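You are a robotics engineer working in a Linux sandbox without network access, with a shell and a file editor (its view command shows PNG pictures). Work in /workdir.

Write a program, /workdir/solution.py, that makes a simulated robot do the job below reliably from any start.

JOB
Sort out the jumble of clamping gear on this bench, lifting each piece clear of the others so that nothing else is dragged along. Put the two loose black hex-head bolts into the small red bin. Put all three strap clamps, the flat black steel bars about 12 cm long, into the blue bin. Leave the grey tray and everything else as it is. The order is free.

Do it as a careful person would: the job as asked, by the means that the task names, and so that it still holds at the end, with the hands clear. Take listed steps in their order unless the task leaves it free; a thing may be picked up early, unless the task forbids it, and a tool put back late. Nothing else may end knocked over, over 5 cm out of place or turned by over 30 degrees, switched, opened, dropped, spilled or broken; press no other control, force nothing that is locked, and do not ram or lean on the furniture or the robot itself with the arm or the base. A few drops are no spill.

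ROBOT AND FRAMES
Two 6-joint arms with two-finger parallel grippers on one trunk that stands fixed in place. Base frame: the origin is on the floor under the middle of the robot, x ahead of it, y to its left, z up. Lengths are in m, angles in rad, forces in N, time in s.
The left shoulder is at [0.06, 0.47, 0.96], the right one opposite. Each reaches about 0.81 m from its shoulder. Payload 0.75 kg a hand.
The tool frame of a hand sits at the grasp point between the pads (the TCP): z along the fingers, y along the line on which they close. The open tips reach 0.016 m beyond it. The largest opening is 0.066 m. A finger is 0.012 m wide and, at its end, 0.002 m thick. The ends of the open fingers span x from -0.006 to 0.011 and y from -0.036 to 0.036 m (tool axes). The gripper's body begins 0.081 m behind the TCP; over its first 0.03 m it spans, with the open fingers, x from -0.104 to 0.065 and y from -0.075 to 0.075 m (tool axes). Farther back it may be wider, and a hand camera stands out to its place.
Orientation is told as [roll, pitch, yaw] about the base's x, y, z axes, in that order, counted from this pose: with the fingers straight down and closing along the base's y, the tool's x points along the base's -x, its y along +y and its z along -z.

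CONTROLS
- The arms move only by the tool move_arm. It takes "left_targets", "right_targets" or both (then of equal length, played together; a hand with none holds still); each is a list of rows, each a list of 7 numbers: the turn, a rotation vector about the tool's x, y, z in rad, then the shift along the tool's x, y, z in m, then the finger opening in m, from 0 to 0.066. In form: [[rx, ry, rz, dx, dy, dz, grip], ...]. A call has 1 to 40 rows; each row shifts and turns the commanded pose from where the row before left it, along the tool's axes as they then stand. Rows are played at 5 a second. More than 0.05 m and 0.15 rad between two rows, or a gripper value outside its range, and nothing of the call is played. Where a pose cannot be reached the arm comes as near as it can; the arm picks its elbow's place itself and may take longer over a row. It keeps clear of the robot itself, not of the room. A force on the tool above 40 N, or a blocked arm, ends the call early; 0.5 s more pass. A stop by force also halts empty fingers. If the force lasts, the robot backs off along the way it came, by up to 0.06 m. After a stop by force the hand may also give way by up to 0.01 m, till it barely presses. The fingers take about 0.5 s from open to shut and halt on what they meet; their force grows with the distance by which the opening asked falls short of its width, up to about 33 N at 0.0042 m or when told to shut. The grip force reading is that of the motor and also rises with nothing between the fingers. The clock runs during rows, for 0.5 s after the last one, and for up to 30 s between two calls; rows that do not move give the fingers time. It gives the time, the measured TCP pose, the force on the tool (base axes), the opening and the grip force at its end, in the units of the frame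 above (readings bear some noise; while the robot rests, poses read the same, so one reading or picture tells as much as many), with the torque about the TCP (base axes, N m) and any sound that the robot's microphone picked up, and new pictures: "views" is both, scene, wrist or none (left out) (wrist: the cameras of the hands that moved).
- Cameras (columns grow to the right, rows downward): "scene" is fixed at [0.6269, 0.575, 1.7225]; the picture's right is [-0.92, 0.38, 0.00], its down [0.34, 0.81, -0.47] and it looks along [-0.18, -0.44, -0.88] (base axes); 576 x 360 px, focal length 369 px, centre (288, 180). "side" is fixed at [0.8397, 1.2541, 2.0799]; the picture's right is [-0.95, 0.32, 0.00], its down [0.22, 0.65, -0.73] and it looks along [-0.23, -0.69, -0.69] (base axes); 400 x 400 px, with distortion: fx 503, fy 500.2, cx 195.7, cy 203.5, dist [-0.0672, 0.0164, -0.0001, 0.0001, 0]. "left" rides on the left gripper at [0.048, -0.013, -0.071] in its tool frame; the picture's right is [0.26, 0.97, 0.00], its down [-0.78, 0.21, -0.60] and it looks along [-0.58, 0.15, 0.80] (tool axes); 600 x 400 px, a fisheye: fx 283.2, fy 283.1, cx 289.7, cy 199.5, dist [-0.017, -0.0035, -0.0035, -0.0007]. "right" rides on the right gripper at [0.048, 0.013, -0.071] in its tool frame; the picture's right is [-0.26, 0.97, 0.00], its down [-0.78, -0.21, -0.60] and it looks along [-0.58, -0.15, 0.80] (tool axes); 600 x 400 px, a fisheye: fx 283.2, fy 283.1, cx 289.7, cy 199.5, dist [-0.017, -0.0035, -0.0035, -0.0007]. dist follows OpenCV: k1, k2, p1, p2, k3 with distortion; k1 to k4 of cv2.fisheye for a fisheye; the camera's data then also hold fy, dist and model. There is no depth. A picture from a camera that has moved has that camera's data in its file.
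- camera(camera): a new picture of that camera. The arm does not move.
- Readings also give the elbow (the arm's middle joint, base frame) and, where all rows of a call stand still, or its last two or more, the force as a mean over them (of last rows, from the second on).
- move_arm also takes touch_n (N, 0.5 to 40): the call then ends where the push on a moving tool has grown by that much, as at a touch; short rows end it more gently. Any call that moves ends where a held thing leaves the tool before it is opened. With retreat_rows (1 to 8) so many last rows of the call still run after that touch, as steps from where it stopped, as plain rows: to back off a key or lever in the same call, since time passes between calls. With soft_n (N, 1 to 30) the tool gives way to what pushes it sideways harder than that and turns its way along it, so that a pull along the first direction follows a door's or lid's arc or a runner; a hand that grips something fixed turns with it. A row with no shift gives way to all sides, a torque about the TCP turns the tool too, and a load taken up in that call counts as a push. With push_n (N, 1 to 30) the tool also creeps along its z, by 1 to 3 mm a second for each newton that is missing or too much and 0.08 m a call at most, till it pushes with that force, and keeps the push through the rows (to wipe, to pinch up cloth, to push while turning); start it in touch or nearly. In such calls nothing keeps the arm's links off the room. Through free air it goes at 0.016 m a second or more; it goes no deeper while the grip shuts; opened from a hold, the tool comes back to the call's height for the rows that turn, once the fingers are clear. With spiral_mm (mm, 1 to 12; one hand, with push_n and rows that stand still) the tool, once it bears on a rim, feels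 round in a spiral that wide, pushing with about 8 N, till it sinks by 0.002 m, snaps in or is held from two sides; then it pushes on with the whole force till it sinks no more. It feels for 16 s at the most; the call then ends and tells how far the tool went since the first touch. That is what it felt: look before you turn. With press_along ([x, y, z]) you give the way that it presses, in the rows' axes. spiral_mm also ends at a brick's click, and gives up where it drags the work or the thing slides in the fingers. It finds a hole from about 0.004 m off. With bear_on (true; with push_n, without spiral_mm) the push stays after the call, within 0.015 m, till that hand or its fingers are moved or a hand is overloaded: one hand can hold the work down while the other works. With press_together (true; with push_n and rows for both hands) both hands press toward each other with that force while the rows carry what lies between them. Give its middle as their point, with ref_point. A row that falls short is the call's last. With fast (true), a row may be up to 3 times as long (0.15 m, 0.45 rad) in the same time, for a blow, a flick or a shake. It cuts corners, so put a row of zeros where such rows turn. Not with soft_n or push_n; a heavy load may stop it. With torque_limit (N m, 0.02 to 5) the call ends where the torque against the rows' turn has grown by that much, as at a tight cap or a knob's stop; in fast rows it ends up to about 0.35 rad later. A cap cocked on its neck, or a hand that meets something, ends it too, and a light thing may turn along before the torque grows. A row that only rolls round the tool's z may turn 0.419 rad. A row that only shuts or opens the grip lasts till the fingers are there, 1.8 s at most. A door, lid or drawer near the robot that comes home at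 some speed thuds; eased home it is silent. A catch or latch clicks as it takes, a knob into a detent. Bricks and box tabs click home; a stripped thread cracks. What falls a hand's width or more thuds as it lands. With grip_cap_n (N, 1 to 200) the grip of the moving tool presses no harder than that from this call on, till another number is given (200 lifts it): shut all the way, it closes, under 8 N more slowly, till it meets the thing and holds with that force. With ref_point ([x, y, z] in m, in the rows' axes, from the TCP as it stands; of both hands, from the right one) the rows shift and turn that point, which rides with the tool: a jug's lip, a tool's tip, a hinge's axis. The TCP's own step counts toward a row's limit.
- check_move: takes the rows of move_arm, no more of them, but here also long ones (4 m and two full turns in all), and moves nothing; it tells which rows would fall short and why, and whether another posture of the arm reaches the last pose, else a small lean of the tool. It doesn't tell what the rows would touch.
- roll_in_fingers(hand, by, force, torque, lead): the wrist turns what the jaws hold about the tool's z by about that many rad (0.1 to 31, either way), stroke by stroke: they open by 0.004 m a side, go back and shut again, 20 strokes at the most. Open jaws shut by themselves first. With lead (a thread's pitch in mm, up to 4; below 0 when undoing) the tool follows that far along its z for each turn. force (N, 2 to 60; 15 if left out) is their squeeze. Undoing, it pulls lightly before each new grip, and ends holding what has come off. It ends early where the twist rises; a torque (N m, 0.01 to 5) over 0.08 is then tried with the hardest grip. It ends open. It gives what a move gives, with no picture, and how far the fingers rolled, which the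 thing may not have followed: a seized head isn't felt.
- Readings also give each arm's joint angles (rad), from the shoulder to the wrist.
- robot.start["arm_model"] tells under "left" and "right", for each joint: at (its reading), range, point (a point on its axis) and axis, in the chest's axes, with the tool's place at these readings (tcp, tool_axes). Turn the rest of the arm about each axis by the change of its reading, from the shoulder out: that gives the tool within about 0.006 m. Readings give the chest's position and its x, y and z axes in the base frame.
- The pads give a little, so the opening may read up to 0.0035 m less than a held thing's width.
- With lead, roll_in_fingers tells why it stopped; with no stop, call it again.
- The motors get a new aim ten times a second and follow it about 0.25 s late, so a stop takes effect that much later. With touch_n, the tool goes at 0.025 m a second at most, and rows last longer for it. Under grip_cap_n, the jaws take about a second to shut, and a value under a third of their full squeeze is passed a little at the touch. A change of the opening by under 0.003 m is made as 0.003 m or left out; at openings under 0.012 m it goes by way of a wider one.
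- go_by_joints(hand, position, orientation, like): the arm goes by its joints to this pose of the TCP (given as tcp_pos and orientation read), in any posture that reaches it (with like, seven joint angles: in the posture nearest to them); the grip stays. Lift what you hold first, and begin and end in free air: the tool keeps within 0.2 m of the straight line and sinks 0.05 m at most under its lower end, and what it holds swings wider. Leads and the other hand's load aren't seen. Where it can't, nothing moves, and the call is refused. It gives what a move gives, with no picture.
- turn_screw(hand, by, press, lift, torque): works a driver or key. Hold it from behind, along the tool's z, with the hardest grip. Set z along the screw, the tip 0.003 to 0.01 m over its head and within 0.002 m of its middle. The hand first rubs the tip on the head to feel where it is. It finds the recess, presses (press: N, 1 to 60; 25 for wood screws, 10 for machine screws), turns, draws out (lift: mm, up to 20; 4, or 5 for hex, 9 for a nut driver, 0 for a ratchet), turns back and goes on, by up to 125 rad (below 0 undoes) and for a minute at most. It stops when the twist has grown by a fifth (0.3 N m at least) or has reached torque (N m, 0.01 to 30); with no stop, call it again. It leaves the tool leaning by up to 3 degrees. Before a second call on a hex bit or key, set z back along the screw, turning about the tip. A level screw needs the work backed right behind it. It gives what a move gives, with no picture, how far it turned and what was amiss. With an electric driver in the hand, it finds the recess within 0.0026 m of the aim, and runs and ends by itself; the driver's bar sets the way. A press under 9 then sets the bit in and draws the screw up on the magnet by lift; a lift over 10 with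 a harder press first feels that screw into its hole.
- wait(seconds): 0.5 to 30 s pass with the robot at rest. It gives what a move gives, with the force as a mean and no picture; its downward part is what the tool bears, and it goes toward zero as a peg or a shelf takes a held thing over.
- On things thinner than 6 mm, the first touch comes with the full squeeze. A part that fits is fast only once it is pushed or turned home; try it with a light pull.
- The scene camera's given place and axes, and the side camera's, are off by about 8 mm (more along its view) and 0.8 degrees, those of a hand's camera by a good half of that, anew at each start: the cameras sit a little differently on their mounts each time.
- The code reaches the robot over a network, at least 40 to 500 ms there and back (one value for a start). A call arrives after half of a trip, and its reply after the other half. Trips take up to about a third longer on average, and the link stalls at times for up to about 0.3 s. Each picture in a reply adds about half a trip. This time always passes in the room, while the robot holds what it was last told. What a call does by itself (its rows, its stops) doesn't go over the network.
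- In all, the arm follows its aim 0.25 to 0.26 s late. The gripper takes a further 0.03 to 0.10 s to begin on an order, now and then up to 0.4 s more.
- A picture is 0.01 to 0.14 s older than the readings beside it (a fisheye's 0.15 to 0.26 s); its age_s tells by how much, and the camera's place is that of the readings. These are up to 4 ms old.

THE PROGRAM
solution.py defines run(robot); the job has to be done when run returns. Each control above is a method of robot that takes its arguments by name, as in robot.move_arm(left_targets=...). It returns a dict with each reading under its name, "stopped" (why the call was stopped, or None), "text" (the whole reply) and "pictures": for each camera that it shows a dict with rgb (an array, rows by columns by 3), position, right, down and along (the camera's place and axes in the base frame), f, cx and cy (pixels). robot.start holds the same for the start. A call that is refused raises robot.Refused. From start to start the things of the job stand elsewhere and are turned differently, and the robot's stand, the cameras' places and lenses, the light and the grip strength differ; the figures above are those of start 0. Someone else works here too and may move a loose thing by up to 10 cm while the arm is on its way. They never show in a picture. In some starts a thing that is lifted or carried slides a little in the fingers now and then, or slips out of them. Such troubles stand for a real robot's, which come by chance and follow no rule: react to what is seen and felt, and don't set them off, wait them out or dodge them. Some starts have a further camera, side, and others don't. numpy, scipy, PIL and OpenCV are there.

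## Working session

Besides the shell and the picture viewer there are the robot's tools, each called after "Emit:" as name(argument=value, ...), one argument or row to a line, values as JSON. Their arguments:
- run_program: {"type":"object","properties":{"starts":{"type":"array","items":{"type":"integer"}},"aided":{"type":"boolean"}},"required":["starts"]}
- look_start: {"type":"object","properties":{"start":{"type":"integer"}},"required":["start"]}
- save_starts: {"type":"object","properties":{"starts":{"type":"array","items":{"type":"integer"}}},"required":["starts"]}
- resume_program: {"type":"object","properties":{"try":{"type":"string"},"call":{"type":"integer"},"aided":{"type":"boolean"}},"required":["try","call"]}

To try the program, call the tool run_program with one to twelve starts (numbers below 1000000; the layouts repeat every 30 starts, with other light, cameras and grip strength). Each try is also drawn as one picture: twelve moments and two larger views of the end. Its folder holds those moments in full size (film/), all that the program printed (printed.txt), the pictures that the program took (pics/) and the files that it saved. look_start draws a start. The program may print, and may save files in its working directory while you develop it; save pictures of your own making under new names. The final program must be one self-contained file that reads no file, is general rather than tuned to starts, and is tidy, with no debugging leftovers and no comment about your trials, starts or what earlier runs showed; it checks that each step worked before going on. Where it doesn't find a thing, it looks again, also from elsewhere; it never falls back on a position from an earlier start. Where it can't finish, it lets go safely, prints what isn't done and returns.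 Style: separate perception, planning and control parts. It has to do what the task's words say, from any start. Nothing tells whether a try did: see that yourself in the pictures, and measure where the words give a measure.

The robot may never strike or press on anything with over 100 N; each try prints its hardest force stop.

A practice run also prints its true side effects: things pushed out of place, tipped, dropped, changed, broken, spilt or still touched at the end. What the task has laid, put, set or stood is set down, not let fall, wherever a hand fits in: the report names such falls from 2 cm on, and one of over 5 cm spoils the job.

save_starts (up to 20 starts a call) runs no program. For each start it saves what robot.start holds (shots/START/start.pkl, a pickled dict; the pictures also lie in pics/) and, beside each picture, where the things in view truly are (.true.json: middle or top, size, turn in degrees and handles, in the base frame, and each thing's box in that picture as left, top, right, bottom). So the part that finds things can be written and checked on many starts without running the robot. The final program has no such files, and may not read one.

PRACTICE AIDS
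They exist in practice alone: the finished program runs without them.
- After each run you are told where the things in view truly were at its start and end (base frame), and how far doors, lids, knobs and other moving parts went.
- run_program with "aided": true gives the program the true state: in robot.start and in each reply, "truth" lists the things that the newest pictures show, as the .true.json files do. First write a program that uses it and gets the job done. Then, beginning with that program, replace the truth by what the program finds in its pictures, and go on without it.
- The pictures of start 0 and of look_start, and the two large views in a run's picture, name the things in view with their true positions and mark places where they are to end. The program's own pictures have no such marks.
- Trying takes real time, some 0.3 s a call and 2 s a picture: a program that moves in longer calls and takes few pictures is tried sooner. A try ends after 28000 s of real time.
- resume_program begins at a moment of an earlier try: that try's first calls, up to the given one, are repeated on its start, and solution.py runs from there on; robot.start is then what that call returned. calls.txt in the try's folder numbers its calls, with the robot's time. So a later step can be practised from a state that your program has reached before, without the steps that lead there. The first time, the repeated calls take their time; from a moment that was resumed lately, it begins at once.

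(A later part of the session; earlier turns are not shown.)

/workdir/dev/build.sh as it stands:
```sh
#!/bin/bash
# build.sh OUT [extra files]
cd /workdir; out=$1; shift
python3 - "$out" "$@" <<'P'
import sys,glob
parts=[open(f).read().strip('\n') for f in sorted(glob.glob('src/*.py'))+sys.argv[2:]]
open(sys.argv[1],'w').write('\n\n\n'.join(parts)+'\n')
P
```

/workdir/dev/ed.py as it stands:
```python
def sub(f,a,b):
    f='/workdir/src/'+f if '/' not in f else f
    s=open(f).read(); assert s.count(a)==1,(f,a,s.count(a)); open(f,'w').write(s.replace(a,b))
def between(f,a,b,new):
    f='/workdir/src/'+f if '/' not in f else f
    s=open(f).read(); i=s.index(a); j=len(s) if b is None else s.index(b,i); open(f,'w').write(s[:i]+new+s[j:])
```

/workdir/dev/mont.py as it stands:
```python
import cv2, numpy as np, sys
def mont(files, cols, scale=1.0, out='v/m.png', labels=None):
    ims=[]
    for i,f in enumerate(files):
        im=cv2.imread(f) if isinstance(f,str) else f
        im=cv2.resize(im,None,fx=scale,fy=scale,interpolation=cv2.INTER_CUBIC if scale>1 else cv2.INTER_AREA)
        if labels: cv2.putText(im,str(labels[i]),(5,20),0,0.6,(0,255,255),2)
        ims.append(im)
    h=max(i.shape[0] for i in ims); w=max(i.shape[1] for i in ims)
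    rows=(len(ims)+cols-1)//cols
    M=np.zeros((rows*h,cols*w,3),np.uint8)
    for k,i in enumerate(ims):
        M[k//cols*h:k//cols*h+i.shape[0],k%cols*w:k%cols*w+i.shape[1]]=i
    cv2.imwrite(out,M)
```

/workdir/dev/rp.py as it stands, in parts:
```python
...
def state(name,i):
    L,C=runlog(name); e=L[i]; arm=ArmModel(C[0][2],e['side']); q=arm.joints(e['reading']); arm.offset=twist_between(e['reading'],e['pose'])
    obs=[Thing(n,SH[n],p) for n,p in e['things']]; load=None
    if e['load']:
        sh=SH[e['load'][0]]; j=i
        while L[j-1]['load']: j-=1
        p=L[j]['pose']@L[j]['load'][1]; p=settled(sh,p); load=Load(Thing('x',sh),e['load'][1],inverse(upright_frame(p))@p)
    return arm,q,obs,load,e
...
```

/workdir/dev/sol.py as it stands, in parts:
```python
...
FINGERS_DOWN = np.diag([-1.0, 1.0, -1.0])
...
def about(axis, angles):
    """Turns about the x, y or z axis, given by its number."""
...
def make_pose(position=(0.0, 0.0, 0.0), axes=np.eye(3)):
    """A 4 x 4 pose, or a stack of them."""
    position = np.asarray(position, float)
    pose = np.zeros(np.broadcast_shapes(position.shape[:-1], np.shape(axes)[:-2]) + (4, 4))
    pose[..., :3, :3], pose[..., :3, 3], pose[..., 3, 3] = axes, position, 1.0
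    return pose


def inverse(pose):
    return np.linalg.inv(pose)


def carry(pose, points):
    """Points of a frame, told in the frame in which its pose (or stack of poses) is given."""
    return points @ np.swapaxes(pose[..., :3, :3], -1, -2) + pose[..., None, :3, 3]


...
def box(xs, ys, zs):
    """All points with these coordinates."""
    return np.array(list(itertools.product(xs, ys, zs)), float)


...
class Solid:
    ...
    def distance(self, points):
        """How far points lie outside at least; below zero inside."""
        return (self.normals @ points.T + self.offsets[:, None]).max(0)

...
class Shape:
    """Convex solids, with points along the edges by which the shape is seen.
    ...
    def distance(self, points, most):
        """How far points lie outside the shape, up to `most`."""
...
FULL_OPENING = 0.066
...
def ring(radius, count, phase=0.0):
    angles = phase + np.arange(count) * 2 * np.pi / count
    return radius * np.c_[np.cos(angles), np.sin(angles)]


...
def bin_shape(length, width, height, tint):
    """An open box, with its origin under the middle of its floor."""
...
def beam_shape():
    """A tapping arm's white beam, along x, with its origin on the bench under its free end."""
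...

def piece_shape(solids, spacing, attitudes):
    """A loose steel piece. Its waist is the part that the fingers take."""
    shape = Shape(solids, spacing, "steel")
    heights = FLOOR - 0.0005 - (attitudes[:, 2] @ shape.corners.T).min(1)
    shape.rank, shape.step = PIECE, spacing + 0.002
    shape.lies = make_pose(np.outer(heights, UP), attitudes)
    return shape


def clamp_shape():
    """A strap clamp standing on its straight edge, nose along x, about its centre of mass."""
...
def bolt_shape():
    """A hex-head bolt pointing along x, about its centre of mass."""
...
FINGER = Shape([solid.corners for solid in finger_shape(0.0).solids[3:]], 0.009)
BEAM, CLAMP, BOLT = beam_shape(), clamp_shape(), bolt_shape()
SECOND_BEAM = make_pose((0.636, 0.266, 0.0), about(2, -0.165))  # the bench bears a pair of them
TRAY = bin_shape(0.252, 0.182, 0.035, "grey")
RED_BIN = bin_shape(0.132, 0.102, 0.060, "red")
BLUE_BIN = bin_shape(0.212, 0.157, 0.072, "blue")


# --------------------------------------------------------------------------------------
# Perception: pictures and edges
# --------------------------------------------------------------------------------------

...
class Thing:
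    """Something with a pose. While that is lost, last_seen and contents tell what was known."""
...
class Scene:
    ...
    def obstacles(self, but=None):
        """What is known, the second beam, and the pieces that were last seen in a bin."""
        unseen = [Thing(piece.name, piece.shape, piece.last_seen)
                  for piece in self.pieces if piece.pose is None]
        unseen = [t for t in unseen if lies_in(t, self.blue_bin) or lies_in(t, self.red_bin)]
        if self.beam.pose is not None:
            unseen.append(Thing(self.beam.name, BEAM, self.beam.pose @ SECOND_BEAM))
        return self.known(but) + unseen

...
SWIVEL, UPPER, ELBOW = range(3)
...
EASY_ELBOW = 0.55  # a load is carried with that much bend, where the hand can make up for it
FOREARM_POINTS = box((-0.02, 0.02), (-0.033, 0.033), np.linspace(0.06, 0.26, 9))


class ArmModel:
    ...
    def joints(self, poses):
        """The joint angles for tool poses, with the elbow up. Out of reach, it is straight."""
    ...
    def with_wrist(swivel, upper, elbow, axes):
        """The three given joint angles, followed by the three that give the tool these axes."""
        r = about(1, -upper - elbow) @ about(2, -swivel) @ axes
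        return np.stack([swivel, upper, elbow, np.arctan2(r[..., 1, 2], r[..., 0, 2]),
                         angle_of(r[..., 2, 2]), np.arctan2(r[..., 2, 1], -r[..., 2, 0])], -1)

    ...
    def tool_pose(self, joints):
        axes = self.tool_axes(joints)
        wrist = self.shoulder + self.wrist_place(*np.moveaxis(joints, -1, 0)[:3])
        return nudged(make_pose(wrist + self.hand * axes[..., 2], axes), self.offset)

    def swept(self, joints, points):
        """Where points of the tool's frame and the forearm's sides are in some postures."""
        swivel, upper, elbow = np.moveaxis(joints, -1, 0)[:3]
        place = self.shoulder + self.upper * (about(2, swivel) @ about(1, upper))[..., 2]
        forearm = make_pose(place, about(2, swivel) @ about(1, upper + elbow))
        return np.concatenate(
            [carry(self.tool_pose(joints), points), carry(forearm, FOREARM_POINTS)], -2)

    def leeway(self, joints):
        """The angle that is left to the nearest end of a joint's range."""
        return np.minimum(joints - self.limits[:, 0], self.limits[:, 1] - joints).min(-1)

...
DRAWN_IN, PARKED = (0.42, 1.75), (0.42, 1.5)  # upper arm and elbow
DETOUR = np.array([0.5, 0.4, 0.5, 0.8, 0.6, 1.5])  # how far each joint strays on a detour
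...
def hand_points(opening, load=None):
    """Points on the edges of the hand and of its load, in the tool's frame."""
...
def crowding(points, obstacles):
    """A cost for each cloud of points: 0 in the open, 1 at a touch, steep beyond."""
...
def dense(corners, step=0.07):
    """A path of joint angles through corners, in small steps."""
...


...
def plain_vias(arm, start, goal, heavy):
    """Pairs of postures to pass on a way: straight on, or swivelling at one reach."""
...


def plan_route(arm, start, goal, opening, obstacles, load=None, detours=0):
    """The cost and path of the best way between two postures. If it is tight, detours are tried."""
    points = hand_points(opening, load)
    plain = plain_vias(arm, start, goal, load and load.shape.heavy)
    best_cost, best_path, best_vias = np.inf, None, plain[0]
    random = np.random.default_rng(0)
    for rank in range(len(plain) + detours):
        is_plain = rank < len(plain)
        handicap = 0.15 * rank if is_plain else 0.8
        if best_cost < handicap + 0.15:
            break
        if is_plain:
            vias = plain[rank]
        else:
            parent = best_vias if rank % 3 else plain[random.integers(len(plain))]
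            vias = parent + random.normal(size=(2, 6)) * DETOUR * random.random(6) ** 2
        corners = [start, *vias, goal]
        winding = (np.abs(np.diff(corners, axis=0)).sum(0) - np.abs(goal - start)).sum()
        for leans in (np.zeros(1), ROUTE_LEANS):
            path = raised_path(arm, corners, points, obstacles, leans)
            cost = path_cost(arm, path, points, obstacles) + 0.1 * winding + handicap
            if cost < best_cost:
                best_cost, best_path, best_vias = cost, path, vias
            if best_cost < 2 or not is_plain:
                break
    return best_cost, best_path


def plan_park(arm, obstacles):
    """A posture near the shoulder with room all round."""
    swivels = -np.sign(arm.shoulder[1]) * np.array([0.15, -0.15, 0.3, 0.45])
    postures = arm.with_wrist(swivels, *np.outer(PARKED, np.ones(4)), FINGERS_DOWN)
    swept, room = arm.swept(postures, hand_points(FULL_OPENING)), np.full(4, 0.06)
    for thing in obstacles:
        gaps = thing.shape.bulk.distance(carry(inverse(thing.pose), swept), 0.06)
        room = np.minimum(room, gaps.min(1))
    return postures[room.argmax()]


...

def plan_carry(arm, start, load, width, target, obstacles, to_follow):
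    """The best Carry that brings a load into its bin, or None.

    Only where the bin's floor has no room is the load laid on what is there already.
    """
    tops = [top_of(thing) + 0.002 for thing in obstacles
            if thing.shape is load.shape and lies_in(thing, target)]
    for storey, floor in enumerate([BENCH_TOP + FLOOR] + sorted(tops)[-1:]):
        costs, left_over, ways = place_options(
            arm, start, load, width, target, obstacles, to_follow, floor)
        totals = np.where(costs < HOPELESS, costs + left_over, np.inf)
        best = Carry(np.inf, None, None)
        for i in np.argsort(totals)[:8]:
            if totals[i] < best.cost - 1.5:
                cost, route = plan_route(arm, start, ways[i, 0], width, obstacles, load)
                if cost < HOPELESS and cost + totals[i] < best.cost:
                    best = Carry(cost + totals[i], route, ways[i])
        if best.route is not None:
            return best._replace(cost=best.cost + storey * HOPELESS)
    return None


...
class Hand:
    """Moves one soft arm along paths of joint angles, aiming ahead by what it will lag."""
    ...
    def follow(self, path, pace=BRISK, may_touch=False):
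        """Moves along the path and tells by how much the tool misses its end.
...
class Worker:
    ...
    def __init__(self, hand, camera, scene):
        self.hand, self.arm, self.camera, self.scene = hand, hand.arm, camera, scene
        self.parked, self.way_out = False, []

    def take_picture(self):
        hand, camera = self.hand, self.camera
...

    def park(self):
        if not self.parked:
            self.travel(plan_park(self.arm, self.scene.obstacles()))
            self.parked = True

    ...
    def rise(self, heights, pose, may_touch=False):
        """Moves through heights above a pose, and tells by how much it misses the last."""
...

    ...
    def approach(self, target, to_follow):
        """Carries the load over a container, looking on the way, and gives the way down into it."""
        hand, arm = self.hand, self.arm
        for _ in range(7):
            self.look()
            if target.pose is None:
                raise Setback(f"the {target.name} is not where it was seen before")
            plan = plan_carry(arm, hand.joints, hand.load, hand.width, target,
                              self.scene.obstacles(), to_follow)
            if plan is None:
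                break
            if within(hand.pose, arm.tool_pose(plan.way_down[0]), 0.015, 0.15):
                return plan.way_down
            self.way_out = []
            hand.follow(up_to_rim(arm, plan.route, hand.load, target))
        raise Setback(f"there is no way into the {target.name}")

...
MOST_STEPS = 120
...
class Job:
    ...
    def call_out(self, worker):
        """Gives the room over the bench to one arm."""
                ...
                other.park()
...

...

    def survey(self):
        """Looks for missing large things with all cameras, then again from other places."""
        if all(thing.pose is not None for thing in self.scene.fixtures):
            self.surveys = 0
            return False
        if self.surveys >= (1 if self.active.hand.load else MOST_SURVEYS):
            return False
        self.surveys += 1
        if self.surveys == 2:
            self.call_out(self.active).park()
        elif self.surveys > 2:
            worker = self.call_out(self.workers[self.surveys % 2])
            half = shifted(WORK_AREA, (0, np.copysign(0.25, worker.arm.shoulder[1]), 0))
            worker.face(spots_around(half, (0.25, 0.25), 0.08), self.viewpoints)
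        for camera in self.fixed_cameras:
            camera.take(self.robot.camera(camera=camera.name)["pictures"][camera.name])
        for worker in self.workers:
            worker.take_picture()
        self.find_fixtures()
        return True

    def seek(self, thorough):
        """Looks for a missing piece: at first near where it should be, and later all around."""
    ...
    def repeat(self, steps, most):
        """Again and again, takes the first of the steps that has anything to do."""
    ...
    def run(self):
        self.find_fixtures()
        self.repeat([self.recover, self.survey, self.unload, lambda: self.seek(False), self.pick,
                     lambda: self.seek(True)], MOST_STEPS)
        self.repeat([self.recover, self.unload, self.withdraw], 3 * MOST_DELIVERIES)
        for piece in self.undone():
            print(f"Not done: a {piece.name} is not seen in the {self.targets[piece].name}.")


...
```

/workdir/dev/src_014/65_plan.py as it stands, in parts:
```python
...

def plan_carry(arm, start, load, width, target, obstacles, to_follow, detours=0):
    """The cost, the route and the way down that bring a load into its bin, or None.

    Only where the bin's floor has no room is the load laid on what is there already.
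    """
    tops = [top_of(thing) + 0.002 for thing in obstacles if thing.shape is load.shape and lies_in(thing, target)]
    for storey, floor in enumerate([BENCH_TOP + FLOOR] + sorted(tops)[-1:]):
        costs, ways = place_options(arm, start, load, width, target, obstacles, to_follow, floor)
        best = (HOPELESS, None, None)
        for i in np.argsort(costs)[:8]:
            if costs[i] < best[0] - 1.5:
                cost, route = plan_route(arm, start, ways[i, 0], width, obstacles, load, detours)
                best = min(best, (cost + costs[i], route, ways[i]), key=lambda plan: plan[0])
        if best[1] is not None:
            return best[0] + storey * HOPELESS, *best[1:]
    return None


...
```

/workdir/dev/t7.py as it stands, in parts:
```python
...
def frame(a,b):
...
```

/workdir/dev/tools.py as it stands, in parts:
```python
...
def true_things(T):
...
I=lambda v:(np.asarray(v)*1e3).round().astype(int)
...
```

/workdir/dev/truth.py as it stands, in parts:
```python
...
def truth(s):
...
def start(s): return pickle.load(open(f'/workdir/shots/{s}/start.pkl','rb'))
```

```bash
cd /workdir && cat src/10_geometry.py; cat dev/rp.py; cat dev/fake.py
```

```text
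# --------------------------------------------------------------------------------------
# Geometry
# --------------------------------------------------------------------------------------

UP = np.array([0.0, 0.0, 1.0])
FINGERS_DOWN = np.diag([-1.0, 1.0, -1.0])
OVERHEAD, PIECE, CONTAINER = range(3)  # ranks of things, as they cover each other from above


def unit(v):
    return v / (np.linalg.norm(v, axis=-1, keepdims=True) + 1e-12)


def angle_of(cosine):
    return np.arccos(np.clip(cosine, -1, 1))


def turn(vectors):
    """The matrices of rotation vectors."""
    vectors = np.asarray(vectors, float)
    return Rotation.from_rotvec(vectors.reshape(-1, 3)).as_matrix().reshape(vectors.shape + (3,))


def about(axis, angles):
    """Turns about the x, y or z axis, given by its number."""
    axes, i, j = np.zeros(np.shape(angles) + (3, 3)), (axis + 1) % 3, (axis + 2) % 3
    axes[..., axis, axis] = 1.0
    axes[..., i, i] = axes[..., j, j] = np.cos(angles)
    axes[..., j, i], axes[..., i, j] = np.sin(angles), -np.sin(angles)
    return axes


def turn_vector(matrix):
    return Rotation.from_matrix(matrix).as_rotvec()


def make_pose(position=(0.0, 0.0, 0.0), axes=np.eye(3)):
    """A 4 x 4 pose, or a stack of them."""
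    position = np.asarray(position, float)
    pose = np.zeros(np.broadcast_shapes(position.shape[:-1], np.shape(axes)[:-2]) + (4, 4))
    pose[..., :3, :3], pose[..., :3, 3], pose[..., 3, 3] = axes, position, 1.0
    return pose


def inverse(pose):
    return np.linalg.inv(pose)


def carry(pose, points):
    """Points of a frame, told in the frame in which its pose (or stack of poses) is given."""
    return points @ np.swapaxes(pose[..., :3, :3], -1, -2) + pose[..., None, :3, 3]


def lowest(poses, points):
    """For each pose, the height of the lowest of the points that it carries."""
    return (poses[..., 2, :3] @ points.T).min(-1) + poses[..., 2, 3]


def nudged(pose, twist):
    """The pose shifted by twist[:3] and turned about its own origin by twist[3:]."""
    twist = np.asarray(twist, float)
    return make_pose(pose[..., :3, 3] + twist[..., :3], turn(twist[..., 3:]) @ pose[..., :3, :3])


def shifted(pose, shift):
    return make_pose(pose[..., :3, 3] + shift, pose[..., :3, :3])


def twist_between(a, b):
    return np.r_[b[:3, 3] - a[:3, 3], turn_vector(b[:3, :3] @ a[:3, :3].T)]


def gap_between(a, b):
    """Distance and angle from one pose to another."""
    twist = twist_between(a, b)
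    return np.linalg.norm(twist[:3]), np.linalg.norm(twist[3:])


def within(a, b, distance, angle):
    return bool(np.less(gap_between(a, b), (distance, angle)).all())


def box(xs, ys, zs):
    """All points with these coordinates."""
    return np.array(list(itertools.product(xs, ys, zs)), float)


def combinations(*values):
    """Every way to choose one of each list of values, as one array for each list."""
    return np.array(list(itertools.product(*values))).T


def bell(values, width):
    return np.exp(-0.5 * (values / width) ** 2)


class Solid:
    """A convex body."""

    def __init__(self, corners):
        self.corners = np.asarray(corners, float)
        self.hull = ConvexHull(self.corners)
        planes = np.unique(self.hull.equations.round(6), axis=0)
        self.normals, self.offsets = planes[:, :3], planes[:, 3]

    def distance(self, points):
        """How far points lie outside at least; below zero inside."""
        return (self.normals @ points.T + self.offsets[:, None]).max(0)

    def hides(self, eye, points, grown=0.0):
        """Whether the body lies between the eye and each of the points."""
        height = self.normals @ eye + self.offsets - grown
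        slope = (points - eye) @ self.normals.T
        cross = -height / np.where(np.abs(slope) < 1e-9, 1e-9, slope)
        enter = np.where(slope <= -1e-9, cross, 0.0).max(-1)
        leave = np.where(slope > -1e-9, cross, 1.0).min(-1)
        return np.maximum(enter, 0.0) < np.minimum(leave, 1.0)

    def edges(self):
        """Each edge's two ends and the normals of its two faces."""
        hull = self.hull
        for i, others in enumerate(hull.neighbors):
            for k, j in enumerate(others):
                n, m = hull.equations[i, :3], hull.equations[j, :3]
                if j > i and n @ m < 0.9999:
                    a, b = self.corners[np.delete(hull.simplices[i], k)]
                    yield a, b, n, m


class Shape:
    """Convex solids, with points along the edges by which the shape is seen.

    An edge with the same normal for both faces is a line drawn on that face.
    tint names the measure of colour that is higher on the shape than around it, if any is.
    core holds points well inside its outline, and lies the attitudes in which it can rest.
    A search tries places that lie a step apart, with turns within yaw_range.
    A hand has to stay out of the shape's bulk, and likes to keep its margin from it.
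    """

    def __init__(self, solids, spacing, tint=None, edges=None):
        self.solids, self.tint = [Solid(s) for s in solids], tint
        if edges is None:
            edges = [edge for solid in self.solids for edge in solid.edges()]
        rows = []
        for a, b, n, m in edges:
            a, b = np.asarray(a, float), np.asarray(b, float)
            if np.cross(n, m) @ (b - a) < 0:
                n, m = m, n
            count = max(1, round(np.linalg.norm(b - a) / spacing))
            rows += [[a + (b - a) * (i + 0.5) / count, unit(b - a), n, m] for i in range(count)]
        self.points, self.tangents, *self.faces = np.array(rows, float).transpose(1, 0, 2)
        likeness = (self.faces[0] * self.faces[1]).sum(1)
        self.sharp = (likeness < 0.4) | (likeness > 0.9999)
        self.lengthwise = np.abs(self.tangents[:, 0]) > 0.8
        self.corners = np.vstack([solid.corners for solid in self.solids] or [self.points])
        self.low, self.high = self.corners.min(0), self.corners.max(0)
        self.ends = np.array([self.low, self.high]) * (1, 0, 0)
        self.envelope, self.radius = Solid(self.corners), np.abs(self.corners[:, 0]).max()
        self.polarity, self.play = np.ones(len(self.points)), 0.0005
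        self.bulk, self.margin = self, 0.008
        self.lies, self.core = np.eye(4)[None], self.corners
        self.rank, self.step, self.yaw_range = OVERHEAD, 0.03, (0, 2 * np.pi)

    def distance(self, points, most):
        """How far points lie outside the shape, up to `most`."""
        near = np.abs(points - (self.low + self.high) / 2) < (self.high - self.low) / 2 + most
        near = near[..., 0] & near[..., 1] & near[..., 2]
        distances, close = np.full(near.shape, most), points[near]
        distances[near] = np.min([solid.distance(close) for solid in self.solids], 0, initial=most)
        return distances
"""replay plan_carry from a logged look: rp.py run look [to_follow]"""
from tools import *
def state(name,i):
    L,C=runlog(name); e=L[i]; arm=ArmModel(C[0][2],e['side']); q=arm.joints(e['reading']); arm.offset=twist_between(e['reading'],e['pose'])
    obs=[Thing(n,SH[n],p) for n,p in e['things']]; load=None
    if e['load']:
        sh=SH[e['load'][0]]; j=i
        while L[j-1]['load']: j-=1
        p=L[j]['pose']@L[j]['load'][1]; p=settled(sh,p); load=Load(Thing('x',sh),e['load'][1],inverse(upright_frame(p))@p)
    return arm,q,obs,load,e
if __name__=='__main__':
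    arm,q,obs,load,e=state(sys.argv[1],int(sys.argv[2])); B=next(t for t in obs if t.shape is (BLUE_BIN if load.shape.heavy else RED_BIN))
    print(q.round(2),I(load.pose[:3,3]),I(obs[0].pose[:3,3]),I(B.pose[:3,3]))
    c,l,w=place_options(arm,q,load,e['width'],B,obs,int(sys.argv[3]),BENCH_TOP+FLOOR); pts=hand_points(e['width']+RELEASE_PLAY/2,load)
    for i in np.argsort(c+l)[:6]:
        p=arm.tool_pose(w[i,-1])@load.pose
        print('%.1f+%.1f'%(c[i],l[i]),I(p[:3,3]),p[:2,0].round(1),w[i,0].round(2),[round(float(crowding(arm.swept(w[i],pts),[t]).max()),1) for t in obs],'route %.1f'%plan_route(arm,q,w[i,0],e['width'],obs,load)[0])
"""kinematic harness: real Job logic + planners, perfect perception. usage: fake.py mode starts..."""
from tools import *
import sol,time,io,contextlib
PC=sol.plan_carry
class R:
    class Refused(Exception): pass
def simulate(s,change=None,verbose=False):
    r=R(); r.start=start(s); job=Job(r); sc=job.scene; A=true_things(truth(s)); info=dict(beam=1,q3=9,picks=0,bin=1,piece=1,lean=0,tilt=0,cost=[]); 
    if change: info['change']=change(A,np.random.default_rng(s))
    def ff():
        for t in sc.fixtures+sc.pieces:
            a=next(a for a in A if a.shape is t.shape); A.remove(a); t.pose=a.pose
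    sc.find_fixtures=ff
    for w in job.workers:
        def mk(w):
            h=w.hand
            def follow(path,pace=BRISK,may_touch=False):
                if h.load and may_touch and lowest(h.arm.tool_pose(path[-1])@h.load.pose,h.load.shape.corners)<BENCH_TOP+.002: return .005*UP
                p=dense(h.paced(path,pace)); h.joints=p[-1]; h.reading=h.motors.tool_pose(p[-1])
                if not h.load and h.opening>0: h.width=h.opening
                P=h.arm.swept(p,hand_points(h.width,h.load)); g=lambda t:t.shape.bulk.distance(carry(inverse(t.pose),P),.05).min(-1)
                b=np.min([BEAM.distance(carry(inverse(shifted(B,np.r_[d,0])),P),.05).min(-1) for d in [(0,0)] for B in (sc.beam.pose,sc.beam.pose@SECOND_BEAM)],0)
                if b.min()<b[0]-.001: info[h.side]=min(info.get(h.side,1),b.min())
                info['q3']=min(info['q3'],p[:,2].min()); info['bin']=min(info['bin'],g(sc.blue_bin).min(),g(sc.red_bin).min())
                for t in sc.pieces:
                    if lies_in(t,job.targets[t]) and h.load: info['piece']=min(info['piece'],g(t).min())
                if h.load: info['lean']=max(info['lean'],np.arccos((h.arm.tool_pose(p)@h.load.pose@inverse(h.load.lie))[:,2,2].min().clip(-1,1)))
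                if verbose: print('  ',h.side,len(p),I(h.pose[:3,3]),I(p[-1]),I(b.min()))
                return np.zeros(3)
            def grip(o): h.opening=o; h.width=o or w.gw
            h.follow,h.grip=follow,grip; w.look=lambda:None; tk=w.take; lg=w.let_go
            def take(p,g):
                if verbose: print('take',I(p.pose[:3,3]),(p.pose@g.pose)[2,:2],I([g.opening,g.depth]))
                w.gw=g.width; info['picks']+=1; info['cost'].append(round(float(g.cost),1)); tk(p,g)
            def let_go(): info['tilt']=max(info['tilt'],np.arccos((h.pose@h.load.pose@inverse(h.load.lie))[2,2].clip(-1,1))); lg()
            w.take,w.let_go=take,let_go
            if change: w.camera.pose=nudged(w.camera.pose,np.random.default_rng(s).normal(size=6)*spread_of(.003,.04))
        mk(w)
    def pc(*a,**k):
        r=PC(*a,**k)
        if job.active.hand.load and (not info['cost'] or not isinstance(info['cost'][-1],str)): info['cost'].append('%.0f'%r[0] if r else '-')
        return r
    sol.plan_carry=pc
    o=io.StringIO(); t0=time.time()
    with contextlib.redirect_stdout(sys.stdout if verbose else o): job.run()
    print(s,'beam %d,%d q3 %.2f bin %d pc %d lean %.2f tilt %.2f'%(1e3*info.get('left',.05),1e3*info.get('right',.05),info['q3'],1e3*info['bin'],1e3*info['piece'],info['lean'],info['tilt']),''.join('>'+c if isinstance(c,str) else ' %.0f'%c for c in info['cost']),info.get('change',''),'%.0fs'%(time.time()-t0),*sorted({l[:42] for l in o.getvalue().splitlines()}),flush=True)
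    return job
def mover(shapes):
    def f(A,rng):
        tray=next(a for a in A if a.shape is TRAY); t=rng.choice([a for a in A if a.shape in shapes])
        for _ in range(200):
            d=np.r_[ring(rng.uniform(.03,.1),1,rng.uniform(0,6.3))[0],0]; p=shifted(t.pose,d); c=carry(p,t.shape.corners)-tray.pose[:3,3]
            if c[:,0].min()<-.103 or abs(c[:,1]).max()>.45: continue
            if all(a.shape.distance(carry(inverse(a.pose)@shifted(p,.004*UP),t.shape.points),.01).min()>.002 for a in A if a is not t): break
        else: return 'none'
        t.pose=p; return t.name[:9]+str(I(d[:2]))
    return f
def jitter(A,rng):
    for a in A: a.pose=nudged(a.pose,rng.normal(size=6)*np.array([.003,.003,0,0,0,.012])*(0 if a.shape in (CLAMP,BOLT,TRAY) else 1))
    return ''
if __name__=='__main__':
    ch={'n':None,'j':jitter,'bin':mover([BLUE_BIN]),'red':mover([RED_BIN]),'piece':mover([CLAMP,BOLT])}[sys.argv[1]]
    for s in map(int,sys.argv[2:]): simulate(s,ch)
```

```bash
cd /workdir && diff -rq src dev/src_020; dev/build.sh dev/sol.py; cd dev; export OMP_NUM_THREADS=1; cat tools.py | head -70; cat > u1.py <<'E'
from tools import *
for s in list(range(30))+[35,39,65,69]:
    st=start(s); out=[]
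    for side in ('left','right'):
        class R: start=st
        h=Hand(R,side); out.append(h.joints[:3].round(2))
    A=true_things(truth(s)); B=next(a for a in A if a.shape is BEAM)
    ch=carry(B.pose,np.array([(-.005,-.582,.459),(.624,-.3,.487)]))
    print(s,*out,I(ch[0]),I(ch[1]))
E
python3 u1.py
```

```text
import sys; sys.path.insert(0,'/workdir/dev')
from mont import *; from truth import *; from sol import *
def true_pose(t):
    n=t['name']; c=np.array(t['centre']); R=turn([0,0,np.radians(t.get('yaw',0))])
    if 'tray' in n: return TRAY,make_pose([*c[:2],BENCH_TOP],R)
    if n=='reject bin': return RED_BIN,make_pose([*c[:2],BENCH_TOP],R@turn([0,0,np.pi/2]))
    if n=='parts bin': return BLUE_BIN,make_pose([*c[:2],BENCH_TOP],R@turn([0,0,np.pi/2]))
    if 'strap' in n: return CLAMP,make_pose(c+R@[.0025,0,-.0025],R@turn([0,0,np.pi]))
    if 'bolt' in n: return BOLT,make_pose(c+R@[-.007,0,-.0003],R@turn([0,.08,0]))
    return None,None
def true_things(T):
    out=[]
    for t in T:
        sh,p=true_pose(t)
        if sh is not None: out.append(Thing(t['name'],sh,p))
        if sh is TRAY:
            c=p[:3,3]
            out.append(Thing('beam',BEAM,make_pose(c+[.385,.39,0],turn([0,0,np.arctan2(-.487,-.276)]))@make_pose([.6,0,0])))
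    return out
def draw(view,things,k=1.5,blockers=None):
    im=cv2.resize(view.rgb[...,::-1],None,fx=k,fy=k,interpolation=cv2.INTER_CUBIC)
    cs,_=cv2.findContours(view.clear.astype(np.uint8),cv2.RETR_LIST,cv2.CHAIN_APPROX_SIMPLE)
    cv2.polylines(im,[((c+.5)*k).astype(np.int32) for c in cs],True,(255,255,0),1)
    for t in things:
        o=outline_of(view,t,blockers or things).match(1.5)
        for p,h in zip(o.pixels,o.hits()): cv2.circle(im,tuple(((p+.5)*k-.5).round().astype(int)),1,(0,255,0) if h>.5 else (255,0,255),-1)
    return im
def read_pose(r,side): return make_pose(r[side+'_tcp_pos'],Rotation.from_euler('xyz',r[side+'_orientation']).as_matrix()@FINGERS_DOWN)
SH={'report tray':TRAY,'reject bin':RED_BIN,'parts bin':BLUE_BIN,'strap clamp':CLAMP,'long hex bolt':BOLT,'tapping arm':BEAM,'beam':BEAM,'tray':TRAY,'red bin':RED_BIN,'blue bin':BLUE_BIN,'bolt':BOLT}
def logview(e):
    v=View(e['pic']); v.pose=e['pose']@e['mount']; m=inverse(e['mount'])
    v.clear=v.lens_area&~v.cover(finger_shape(e['width']).solids,m,4)
    if e['load']: v.clear&=~v.cover(SH[e['load'][0]].solids,m@e['load'][1],6)
    return v,[Thing(n,SH[n],p) for n,p in e['things'] if n not in('bench','beam')]
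def log(name): return pickle.load(open(f'/workdir/runs/{name}/log.pkl','rb'))
I=lambda v:(np.asarray(v)*1e3).round().astype(int)
np.set_printoptions(linewidth=200,suppress=True,precision=3)
def regview(s,c):
    pose,m=pickle.load(open('/workdir/dev/reg.pkl','rb'))[s,c]; v=View(start(s)['pictures'][c]); v.pose=pose
    if v.fisheye: v.clear=v.lens_area&~v.cover(finger_shape(.0659).solids,inverse(m),4)
    return v
def crop(v,T,k=4,size=(400,300),blockers=None):
    im=draw(v,T,k,blockers); c=v.pixels(carry(inverse(v.pose),T[0].pose[None,:3,3]))[0]*k
    return cv2.getRectSubPix(im,size,(float(c[0]),float(c[1])))
import functools,glob
@functools.lru_cache(2)
def runlog(name):
    d=sorted(glob.glob(f'/workdir/runs/{name}'))[-1]; return pickle.load(open(d+'/log.pkl','rb'))
def lv(name,i):
    L,C=runlog(name); e=dict(L[i]); r=C[e['call']][2]; e['pic']=r['pictures'][e['side']]; v,T=logview(e); return v,T,e,r.get('truth')
def sheet(name,looks,out,k=1,cols=2):
    ims=[]
    for i in looks:
        v,T,e,_=lv(name,i); im=draw(v,T,k)
        if e['load']:
            v.clear=v.lens_area&~v.cover(finger_shape(e['width']).solids,inverse(e['mount']),4)
            for p in Outline(v,SH[e['load'][0]],e['pose']@e['load'][1]).match(1.5).pixels: cv2.circle(im,tuple((p*k).round().astype(int)),2,(0,255,255),-1)
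        cv2.putText(im,str(i),(5,25),0,.8,(0,255,255),2); ims.append(im)
    while len(ims)%cols: ims.append(0*ims[0])
    cv2.imwrite('/workdir/v/'+out,np.vstack([np.hstack(ims[i:i+cols]) for i in range(0,len(ims),cols)]))
def cmp(name,looks=None):
    L,C=runlog(name)
    for i in looks or range(len(L)):
        e=L[i]; A=true_things(C[e['call']][2]['truth']); out=[]
        for n,p in e['things']:
            c=[t for t in A if t.shape is SH[n]]
            if c:
                t=min(c,key=lambda t:gap_between(t.pose,p)[0]); q=facing(p,t.pose); d=twist_between(t.pose,q)
                if np.linalg.norm(d[:3])<.05: out.append('%s%s %d,%d,%d'%(n[:2],'*'*int(t.shape.rank==PIECE and (q!=p).any()),*I(d[[0,1,5]])))
        print(i,' | '.join(out))
0 [-0.88  0.36  1.25] [0.9  0.43 1.15] [  40  149 1235] [ -25 -537 1263]
1 [-0.53  0.2   1.22] [0.97 0.82 0.54] [ -10  199 1235] [ -75 -487 1263]
2 [-1.05  0.47  1.03] [0.88 0.37 1.24] [ -10  149 1235] [ -75 -537 1263]
3 [-0.72  0.37  1.24] [0.92 0.56 0.96] [ -10  149 1235] [ -75 -537 1263]
4 [-1.04  0.35  1.02] [1.05 0.36 1.1 ] [  40  149 1235] [ -25 -537 1263]
5 [-0.66  0.12  1.44] [ 0.   -0.19  1.84] [-110  199 1235] [-175 -487 1263]
6 [-0.89  0.43  1.16] [0.9  0.48 1.08] [  40  149 1235] [ -25 -537 1263]
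7 [-0.7   0.31  1.32] [0.92 0.54 0.99] [ -10  149 1235] [ -75 -537 1263]
8 [-0.92  0.58  0.94] [0.87 0.29 1.24] [  90   99 1235] [  25 -587 1263]
9 [-0.57  0.36  1.25] [ 0.   -0.7   2.56] [  40  199 1235] [ -25 -487 1263]
10 [-0.89  0.41  1.18] [1.06 0.53 0.9 ] [ -10  149 1235] [ -75 -537 1263]
11 [-0.87  0.32  1.08] [1.07 0.61 0.69] [ -10  149 1235] [ -75 -537 1263]
12 [-0.88  0.34  1.28] [0.89 0.41 1.11] [ -10  149 1235] [ -75 -537 1263]
13 [-0.89  0.38  1.22] [0.89 0.39 1.21] [ -10  149 1235] [ -75 -537 1263]
14 [-0.72  0.38  1.22] [0.94 0.64 0.84] [ -10  199 1235] [ -75 -487 1263]
15 [-0.87  0.3   1.25] [1.05 0.46 0.91] [ -10  199 1235] [ -75 -487 1263]
16 [-0.73  0.4   1.2 ] [0.92 0.56 0.96] [  40  149 1235] [ -25 -537 1263]
17 [-0.88  0.36  1.03] [1.05 0.4  1.01] [ -10  149 1235] [ -75 -537 1263]
18 [-1.04  0.38  1.  ] [0.9  0.44 1.14] [  90   99 1235] [  25 -587 1263]
19 [-0.72  0.37  1.24] [1.06 0.54 0.87] [  40  149 1235] [ -25 -537 1263]
20 [-0.88  0.34  1.28] [0.89 0.43 1.15] [  40  149 1235] [ -25 -537 1263]
21 [-0.88  0.36  1.25] [1.06 0.55 0.85] [  40  149 1235] [ -25 -537 1263]
22 [-0.46  0.33  1.29] [1.06 0.55 0.75] [ -10  199 1235] [ -75 -487 1263]
23 [-1.06  0.54  0.79] [0.9  0.44 1.06] [  40   99 1235] [ -25 -587 1263]
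24 [-0.87  0.32  1.1 ] [0.91 0.5  1.05] [ -10  149 1235] [ -75 -537 1263]
25 [-1.04  0.33  1.07] [0.89 0.38 1.22] [  40   99 1235] [ -25 -587 1263]
26 [-0.86  0.24  1.06] [1.07 0.61 0.7 ] [ -10  149 1235] [ -75 -537 1263]
27 [-0.89  0.42  1.16] [1.05 0.4  1.08] [ -10  149 1235] [ -75 -537 1263]
28 [-0.72  0.38  1.23] [1.06 0.54 0.76] [ -10  149 1235] [ -75 -537 1263]
29 [-1.06  0.55  0.82] [1.04 0.37 1.06] [  40   99 1235] [ -25 -587 1263]
35 [-0.57  0.24  1.29] [-0.   -0.19  1.84] [-110  199 1235] [-175 -487 1263]
39 [-0.67  0.14  1.3 ] [-0.   -0.7   2.56] [  40  199 1235] [ -25 -487 1263]
65 [-0.86  0.17  1.15] [ 0.   -0.19  1.84] [-110  199 1235] [-175 -487 1263]
69 [-0.7   0.28  1.35] [ 0.   -0.7   2.56] [  40  199 1235] [ -25 -487 1263]
```

```bash
cd /workdir && export OMP_NUM_THREADS=1 && PYTHONPATH=dev python3 - <<'E'
from ed import *
sub('src/20_models.py','''def piece_shape(solids, spacing, attitudes):''','''def chuck_shape():
    """The chuck and motor that hang from a tapping arm, with the origin at their lower end."""
    shape = Shape([[(x, y, z) for x, y in ring(radius, 12) for z in ends]
                   for radius, ends in ((0.025, (-0.01, 0.1)), (0.045, (0.1, 0.35)))], 0.1)
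    shape.margin = 0.03
    return shape


def piece_shape(solids, spacing, attitudes):''')
sub('src/20_models.py','''SECOND_BEAM = make_pose((0.636, 0.266, 0.0), about(2, -0.165))  # the bench bears a pair of them
''','')
sub('src/20_models.py','''BEAM, CLAMP, BOLT = beam_shape(), clamp_shape(), bolt_shape()''','''BEAM, CHUCK, CLAMP, BOLT = beam_shape(), chuck_shape(), clamp_shape(), bolt_shape()''')
sub('src/20_models.py','''BLUE_BIN = bin_shape(0.212, 0.157, 0.072, "blue")''','''BLUE_BIN = bin_shape(0.212, 0.157, 0.072, "blue")

# The bench bears a pair of tapping arms. These are their other parts, in the first beam's frame.
BESIDE_BEAM = [(BEAM, make_pose((0.636, 0.266, 0.0), about(2, -0.165))),
               (CHUCK, make_pose((-0.005, -0.582, 0.459))),
               (CHUCK, make_pose((0.624, -0.3, 0.487)))]''')
sub('src/50_scene.py','''"""What is known, the second beam, and the pieces that were last seen in a bin."""''','''"""What is known, the pieces last seen in a bin, and the rest of the tapping arms."""''')
sub('src/50_scene.py','''            unseen.append(Thing(self.beam.name, BEAM, self.beam.pose @ SECOND_BEAM))
''','''            unseen += [Thing(self.beam.name, shape, self.beam.pose @ pose)
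                       for shape, pose in BESIDE_BEAM]
''')
sub('src/60_arm.py','''FOREARM_POINTS = box((-0.02, 0.02), (-0.033, 0.033), np.linspace(0.06, 0.26, 9))
''','''FOREARM_POINTS = box((-0.02, 0.02), (-0.033, 0.033), np.linspace(0.06, 0.26, 9))
ELBOW_POINTS = box(np.linspace(-0.075, 0.015, 4), np.linspace(-0.05, 0.05, 5), [0.02])
''')
between('src/60_arm.py','    def swept(self, joints, points):','    def leeway(','''    def swept(self, joints, points):
        """Where points of the tool's frame, the forearm and the elbow are in some postures."""
        swivel, upper, elbow = np.moveaxis(joints, -1, 0)[:3]
        upper_arm, forearm = about(2, swivel) @ about(1, np.array([upper, upper + elbow]))
        place = self.shoulder + self.upper * upper_arm[..., 2]
        return np.concatenate([carry(self.tool_pose(joints), points),
                               carry(make_pose(place, forearm), FOREARM_POINTS),
                               carry(make_pose(place, upper_arm), ELBOW_POINTS)], -2)

''')
sub('src/64_route.py','''def plan_park(arm, obstacles):''','''def plan_unfold(arm, now, obstacles):
    """The way out for an arm that is folded back: it swivels to where its elbow can rise."""
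    def way(swivel):
        unfolded = arm.with_wrist(swivel, *PARKED, about(2, swivel) @ FINGERS_DOWN)
        return dense([now, np.r_[swivel, now[1:]], unfolded])

    def cost(path):
        tightness = crowding(arm.swept(path, hand_points(FULL_OPENING)), obstacles).max()
        return tightness + 0.2 * np.ptp(path[:, SWIVEL])

    return min(map(way, -np.sign(arm.shoulder[1]) * np.linspace(-0.5, 2.0, 26)), key=cost)


def plan_park(arm, obstacles):''')
sub('src/80_worker.py','''        self.parked, self.way_out = False, []

    def take_picture''','''        self.parked, self.way_out = self.is_folded, []

    @property
    def is_folded(self):
        return self.hand.joints[UPPER] < 0

    def take_picture''')
sub('src/80_worker.py','''    def park(self):''','''    def unfold(self):
        self.parked = False
        self.hand.follow(plan_unfold(self.arm, self.hand.joints, self.scene.obstacles()))
        self.park()

    def park(self):''')
sub('src/90_job.py','''    def survey(self):''','''    def unfold(self):
        """Brings out an arm that is folded back, once it is known where the chucks hang."""
        for worker in self.workers:
            if worker.is_folded and self.scene.beam.pose is not None:
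                self.call_out(worker).unfold()
                return True
        return False

    def survey(self):''')
sub('src/90_job.py','''        self.repeat([self.recover, self.survey, self.unload, lambda: self.seek(False), self.pick,
                     lambda: self.seek(True)], MOST_STEPS)''','''        self.repeat([self.recover, self.unfold, self.survey, self.unload, lambda: self.seek(False),
                     self.pick, lambda: self.seek(True)], MOST_STEPS)''')
E
cat dev/ed.py; sed -n '/def swept/,/def leeway/p' src/60_arm.py; grep -n SECOND_BEAM dev/*.py | grep -v '^dev/sol.py\|safe_'
```

```text
def sub(f,a,b):
    f='/workdir/src/'+f if '/' not in f else f
    s=open(f).read(); assert s.count(a)==1,(f,a,s.count(a)); open(f,'w').write(s.replace(a,b))
def between(f,a,b,new):
    f='/workdir/src/'+f if '/' not in f else f
    s=open(f).read(); i=s.index(a); j=len(s) if b is None else s.index(b,i); open(f,'w').write(s[:i]+new+s[j:])
    def swept(self, joints, points):
        """Where points of the tool's frame, the forearm and the elbow are in some postures."""
        swivel, upper, elbow = np.moveaxis(joints, -1, 0)[:3]
        upper_arm, forearm = about(2, swivel) @ about(1, np.array([upper, upper + elbow]))
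        place = self.shoulder + self.upper * upper_arm[..., 2]
        return np.concatenate([carry(self.tool_pose(joints), points),
                               carry(make_pose(place, forearm), FOREARM_POINTS),
                               carry(make_pose(place, upper_arm), ELBOW_POINTS)], -2)

    def leeway(self, joints):
dev/fake.py:22:                b=np.min([BEAM.distance(carry(inverse(shifted(B,np.r_[d,0])),P),.05).min(-1) for d in [(0,0)] for B in (sc.beam.pose,sc.beam.pose@SECOND_BEAM)],0)
dev/t21.py:16:        W=arm.swept(q,hand_points(r[s+'_gripper_width'])); g=[BEAM.distance(carry(inverse(B),W),.1).min(-1) for B in (b,b@SECOND_BEAM)]
```

```bash
cd /workdir && export OMP_NUM_THREADS=1 && PYTHONPATH=dev python3 - <<'E'
from ed import *
sub('80_worker.py','''        self.parked, self.way_out = self.is_folded, []

    @property
    def is_folded(self):
        return self.hand.joints[UPPER] < 0
''','''        self.parked, self.way_out = hand.joints[UPPER] < 0, []

    @property
    def is_folded(self):
        """Whether the arm still rests with its elbow behind its shoulder."""
        return self.parked and self.hand.joints[UPPER] < 0
''')
sub('64_route.py','''    points = hand_points(opening, load)
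    plain = plain_vias(arm, start, goal, load and load.shape.heavy)
''','''    points, heavy = hand_points(opening, load), load and load.shape.heavy
    plain = plain_vias(arm, start, goal, heavy)
''')
sub('64_route.py','''        handicap = 0.15 * rank if is_plain else 0.8
''','''        handicap = 0.15 * rank if is_plain else 9.0 if load else 0.8
''')
sub('64_route.py','''            vias = parent + random.normal(size=(2, 6)) * DETOUR * random.random(6) ** 2
''','''            vias = parent + random.normal(size=(2, 6)) * DETOUR * random.random(6) ** 2
            if heavy:
                vias[:, UPPER] = np.sort(vias[:, UPPER]).clip(start[UPPER], goal[UPPER])
''')
sub('66_place.py','''def plan_carry(arm, start, load, width, target, obstacles, to_follow):''','''def plan_carry(arm, start, load, width, target, obstacles, to_follow, detours=0):''')
sub('66_place.py','''plan_route(arm, start, ways[i, 0], width, obstacles, load)''','''plan_route(arm, start, ways[i, 0], width, obstacles, load, detours)''')
sub('80_worker.py','''                              self.scene.obstacles(), to_follow)
            if plan is None''','''                              self.scene.obstacles(), to_follow, detours=60)
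            if plan is None''')
sub('/workdir/dev/tools.py','''def true_pose(t):''','''SECOND_BEAM=BESIDE_BEAM[0][1]
def true_pose(t):''')
sub('/workdir/dev/fake.py',"""                info['q3']=""","""                info['chuck']=min(info.get('chuck',1),*[CHUCK.distance(carry(inverse(sc.beam.pose@c),P),.05).min() for _,c in BESIDE_BEAM[1:]])
                info['q3']=""")
sub('/workdir/dev/fake.py',"print(s,'beam","print(s,'chuck',I(info['chuck']),'beam")
E
dev/build.sh dev/sol.py; cd dev; cat > u2.py <<'E'
from rp import *
import time
for look in (35,36):
    arm,q,obs,load,e=state('020_start99',look); B=next(t for t in obs if t.shape is RED_BIN)
    obs+= [Thing('b',s,obs[0].pose@p) for s,p in BESIDE_BEAM]
    for d in (0,60,200):
        t=time.time(); r=plan_carry(arm,q,load,e['width'],B,obs,0,d); print(look,d,r and r.cost,time.time()-t)
        if r:
            print(r.route[::4].round(2)); P=arm.swept(r.route,hand_points(e['width'],load)); print(I(BEAM.distance(carry(inverse(obs[0].pose),P),.1).min(-1)))
E
python3 u2.py; cd ..; dev/f3.sh j 9 39 5 35 0 8
```

```text
35 0 None 2.727801561355591
35 60 12.615801961410874 5.913743257522583
[[ 0.78  1.09  0.71  0.01  1.09  2.01]
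 [ 0.8   1.08  0.61  0.17  1.27  2.17]
 [ 0.82  1.07  0.63  0.32  1.31  2.35]
 [ 0.83  1.06  0.58  0.43  1.4   2.53]
 [ 0.85  1.04  0.58  0.57  1.43  2.77]
 [ 0.88  1.04  0.73  0.74  1.34  2.96]
 [ 0.89  1.03  0.88  0.88  1.23  3.03]
 [ 0.87  1.    0.84  0.76  1.36  2.94]
 [ 0.84  0.98  0.82  0.65  1.45  2.81]
 [ 0.82  0.95  0.84  0.54  1.52  2.65]
 [ 0.79  0.93  0.85  0.43  1.59  2.49]
 [ 0.76  0.9   0.88  0.31  1.64  2.32]
 [ 0.74  0.88  0.9   0.19  1.67  2.15]
 [ 0.71  0.85  0.94  0.06  1.7   1.98]
 [ 0.69  0.81  1.   -0.03  1.66  1.89]
 [ 0.7   0.73  1.13 -0.02  1.5   2.04]
 [ 0.71  0.64  1.26 -0.01  1.32  2.18]
 [ 0.71  0.56  1.41  0.    1.13  2.32]]
[ 22  20  22  19  19  18  18  18  29  28  30  30  31  32  34  36  38  41  46  51  53  56  59  68  72  75  68  59  54  50  48  46  44  43  41  40  39  38  37  36  36  35  35  35  35  35  35  36  36
  37  38  39  40  42  43  45  49  54  59  65  70  76  82  89  94  99 100 100 100 100 100 100]
35 200 12.32433241654374 16.4985294342041
[[ 0.78  1.09  0.71  0.01  1.09  2.01]
 [ 0.92  1.06  0.59  0.03  1.3   2.21]
 [ 1.05  1.01  0.56  0.04  1.45  2.41]
 [ 1.22  0.96  0.63  0.06  1.5   2.65]
 [ 1.25  0.91  0.71  0.05  1.52  2.68]
 [ 1.13  0.87  0.87  0.01  1.37  2.48]
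 [ 0.97  0.77  1.05 -0.03  1.27  2.31]
 [ 0.83  0.63  1.29 -0.02  1.15  2.44]
 [ 0.72  0.53  1.51 -0.01  1.02  2.53]]
[ 22  20  19  22  42  55  69  94 100 100 100 100 100 100 100 100 100 100 100 100 100 100 100 100  99  96  90  87  92  98 100 100 100 100]
36 0 None 2.380317449569702
36 60 13.522212643070743 5.754511117935181
[[ 0.76  1.06  0.65  0.02  1.18  1.99]
 [ 0.86  1.06  0.64  0.02  1.14  2.07]
 [ 0.97  1.07  0.56  0.02  1.17  2.15]
 [ 1.11  1.07  0.6   0.01  0.91  2.21]
 [ 1.25  1.07  0.52 -0.01  0.78  2.26]
 [ 1.29  0.97  0.52 -0.01  0.8   2.31]
 [ 1.24  0.94  0.66 -0.02  0.75  2.33]
 [ 1.15  0.87  0.8  -0.01  0.8   2.33]
 [ 1.01  0.77  1.07 -0.01  0.83  2.34]
 [ 0.84  0.64  1.31  0.    0.95  2.34]
 [ 0.71  0.54  1.49  0.01  1.03  2.35]]
[ 12  12  16  14  18  36  42  50  65  78  93 100 100 100 100 100 100 100 100 100 100 100 100 100 100 100 100 100 100 100 100 100 100  88  82  77  77  87  97 100 100 100]
36 200 13.522212643070743 17.22508931159973
[[ 0.76  1.06  0.65  0.02  1.18  1.99]
 [ 0.86  1.06  0.64  0.02  1.14  2.07]
 [ 0.97  1.07  0.56  0.02  1.17  2.15]
 [ 1.11  1.07  0.6   0.01  0.91  2.21]
 [ 1.25  1.07  0.52 -0.01  0.78  2.26]
 [ 1.29  0.97  0.52 -0.01  0.8   2.31]
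 [ 1.24  0.94  0.66 -0.02  0.75  2.33]
 [ 1.15  0.87  0.8  -0.01  0.8   2.33]
 [ 1.01  0.77  1.07 -0.01  0.83  2.34]
 [ 0.84  0.64  1.31  0.    0.95  2.34]
 [ 0.71  0.54  1.49  0.01  1.03  2.35]]
[ 12  12  16  14  18  36  42  50  65  78  93 100 100 100 100 100 100 100 100 100 100 100 100 100 100 100 100 100 100 100 100 100 100  88  82  77  77  87  97 100 100 100]
0 chuck 50 beam 25,15 q3 0.53 bin -1 pc 7 lean 0.88 tilt 0.13  1>4 0>3 4 0>4 2>3 2>4  48s
5 chuck 50 beam 8,16 q3 0.76 bin -2 pc 6 lean 1.12 tilt 0.26  0>14 0>12 4 1>11 2>3 2>4  157s
8 chuck 50 beam 21,20 q3 0.40 bin -3 pc 3 lean 0.76 tilt 0.26  5>11 1>6 5 2>4 2>3 4>3  28s
9 chuck 9 beam 23,15 q3 0.53 bin 0 pc 4 lean 1.01 tilt 0.13  0>3 0>3 4 0>3 2>2 4>3  34s
35 chuck 50 beam 8,16 q3 0.79 bin -2 pc 1 lean 1.20 tilt 0.26  2>17 1>13 4 0>13 2>3 2>4  170s
39 chuck 6 beam 20,19 q3 0.56 bin 0 pc 5 lean 0.57 tilt 0.08  0>4 0>3 4 0>4 2>2 4>2  31s
```

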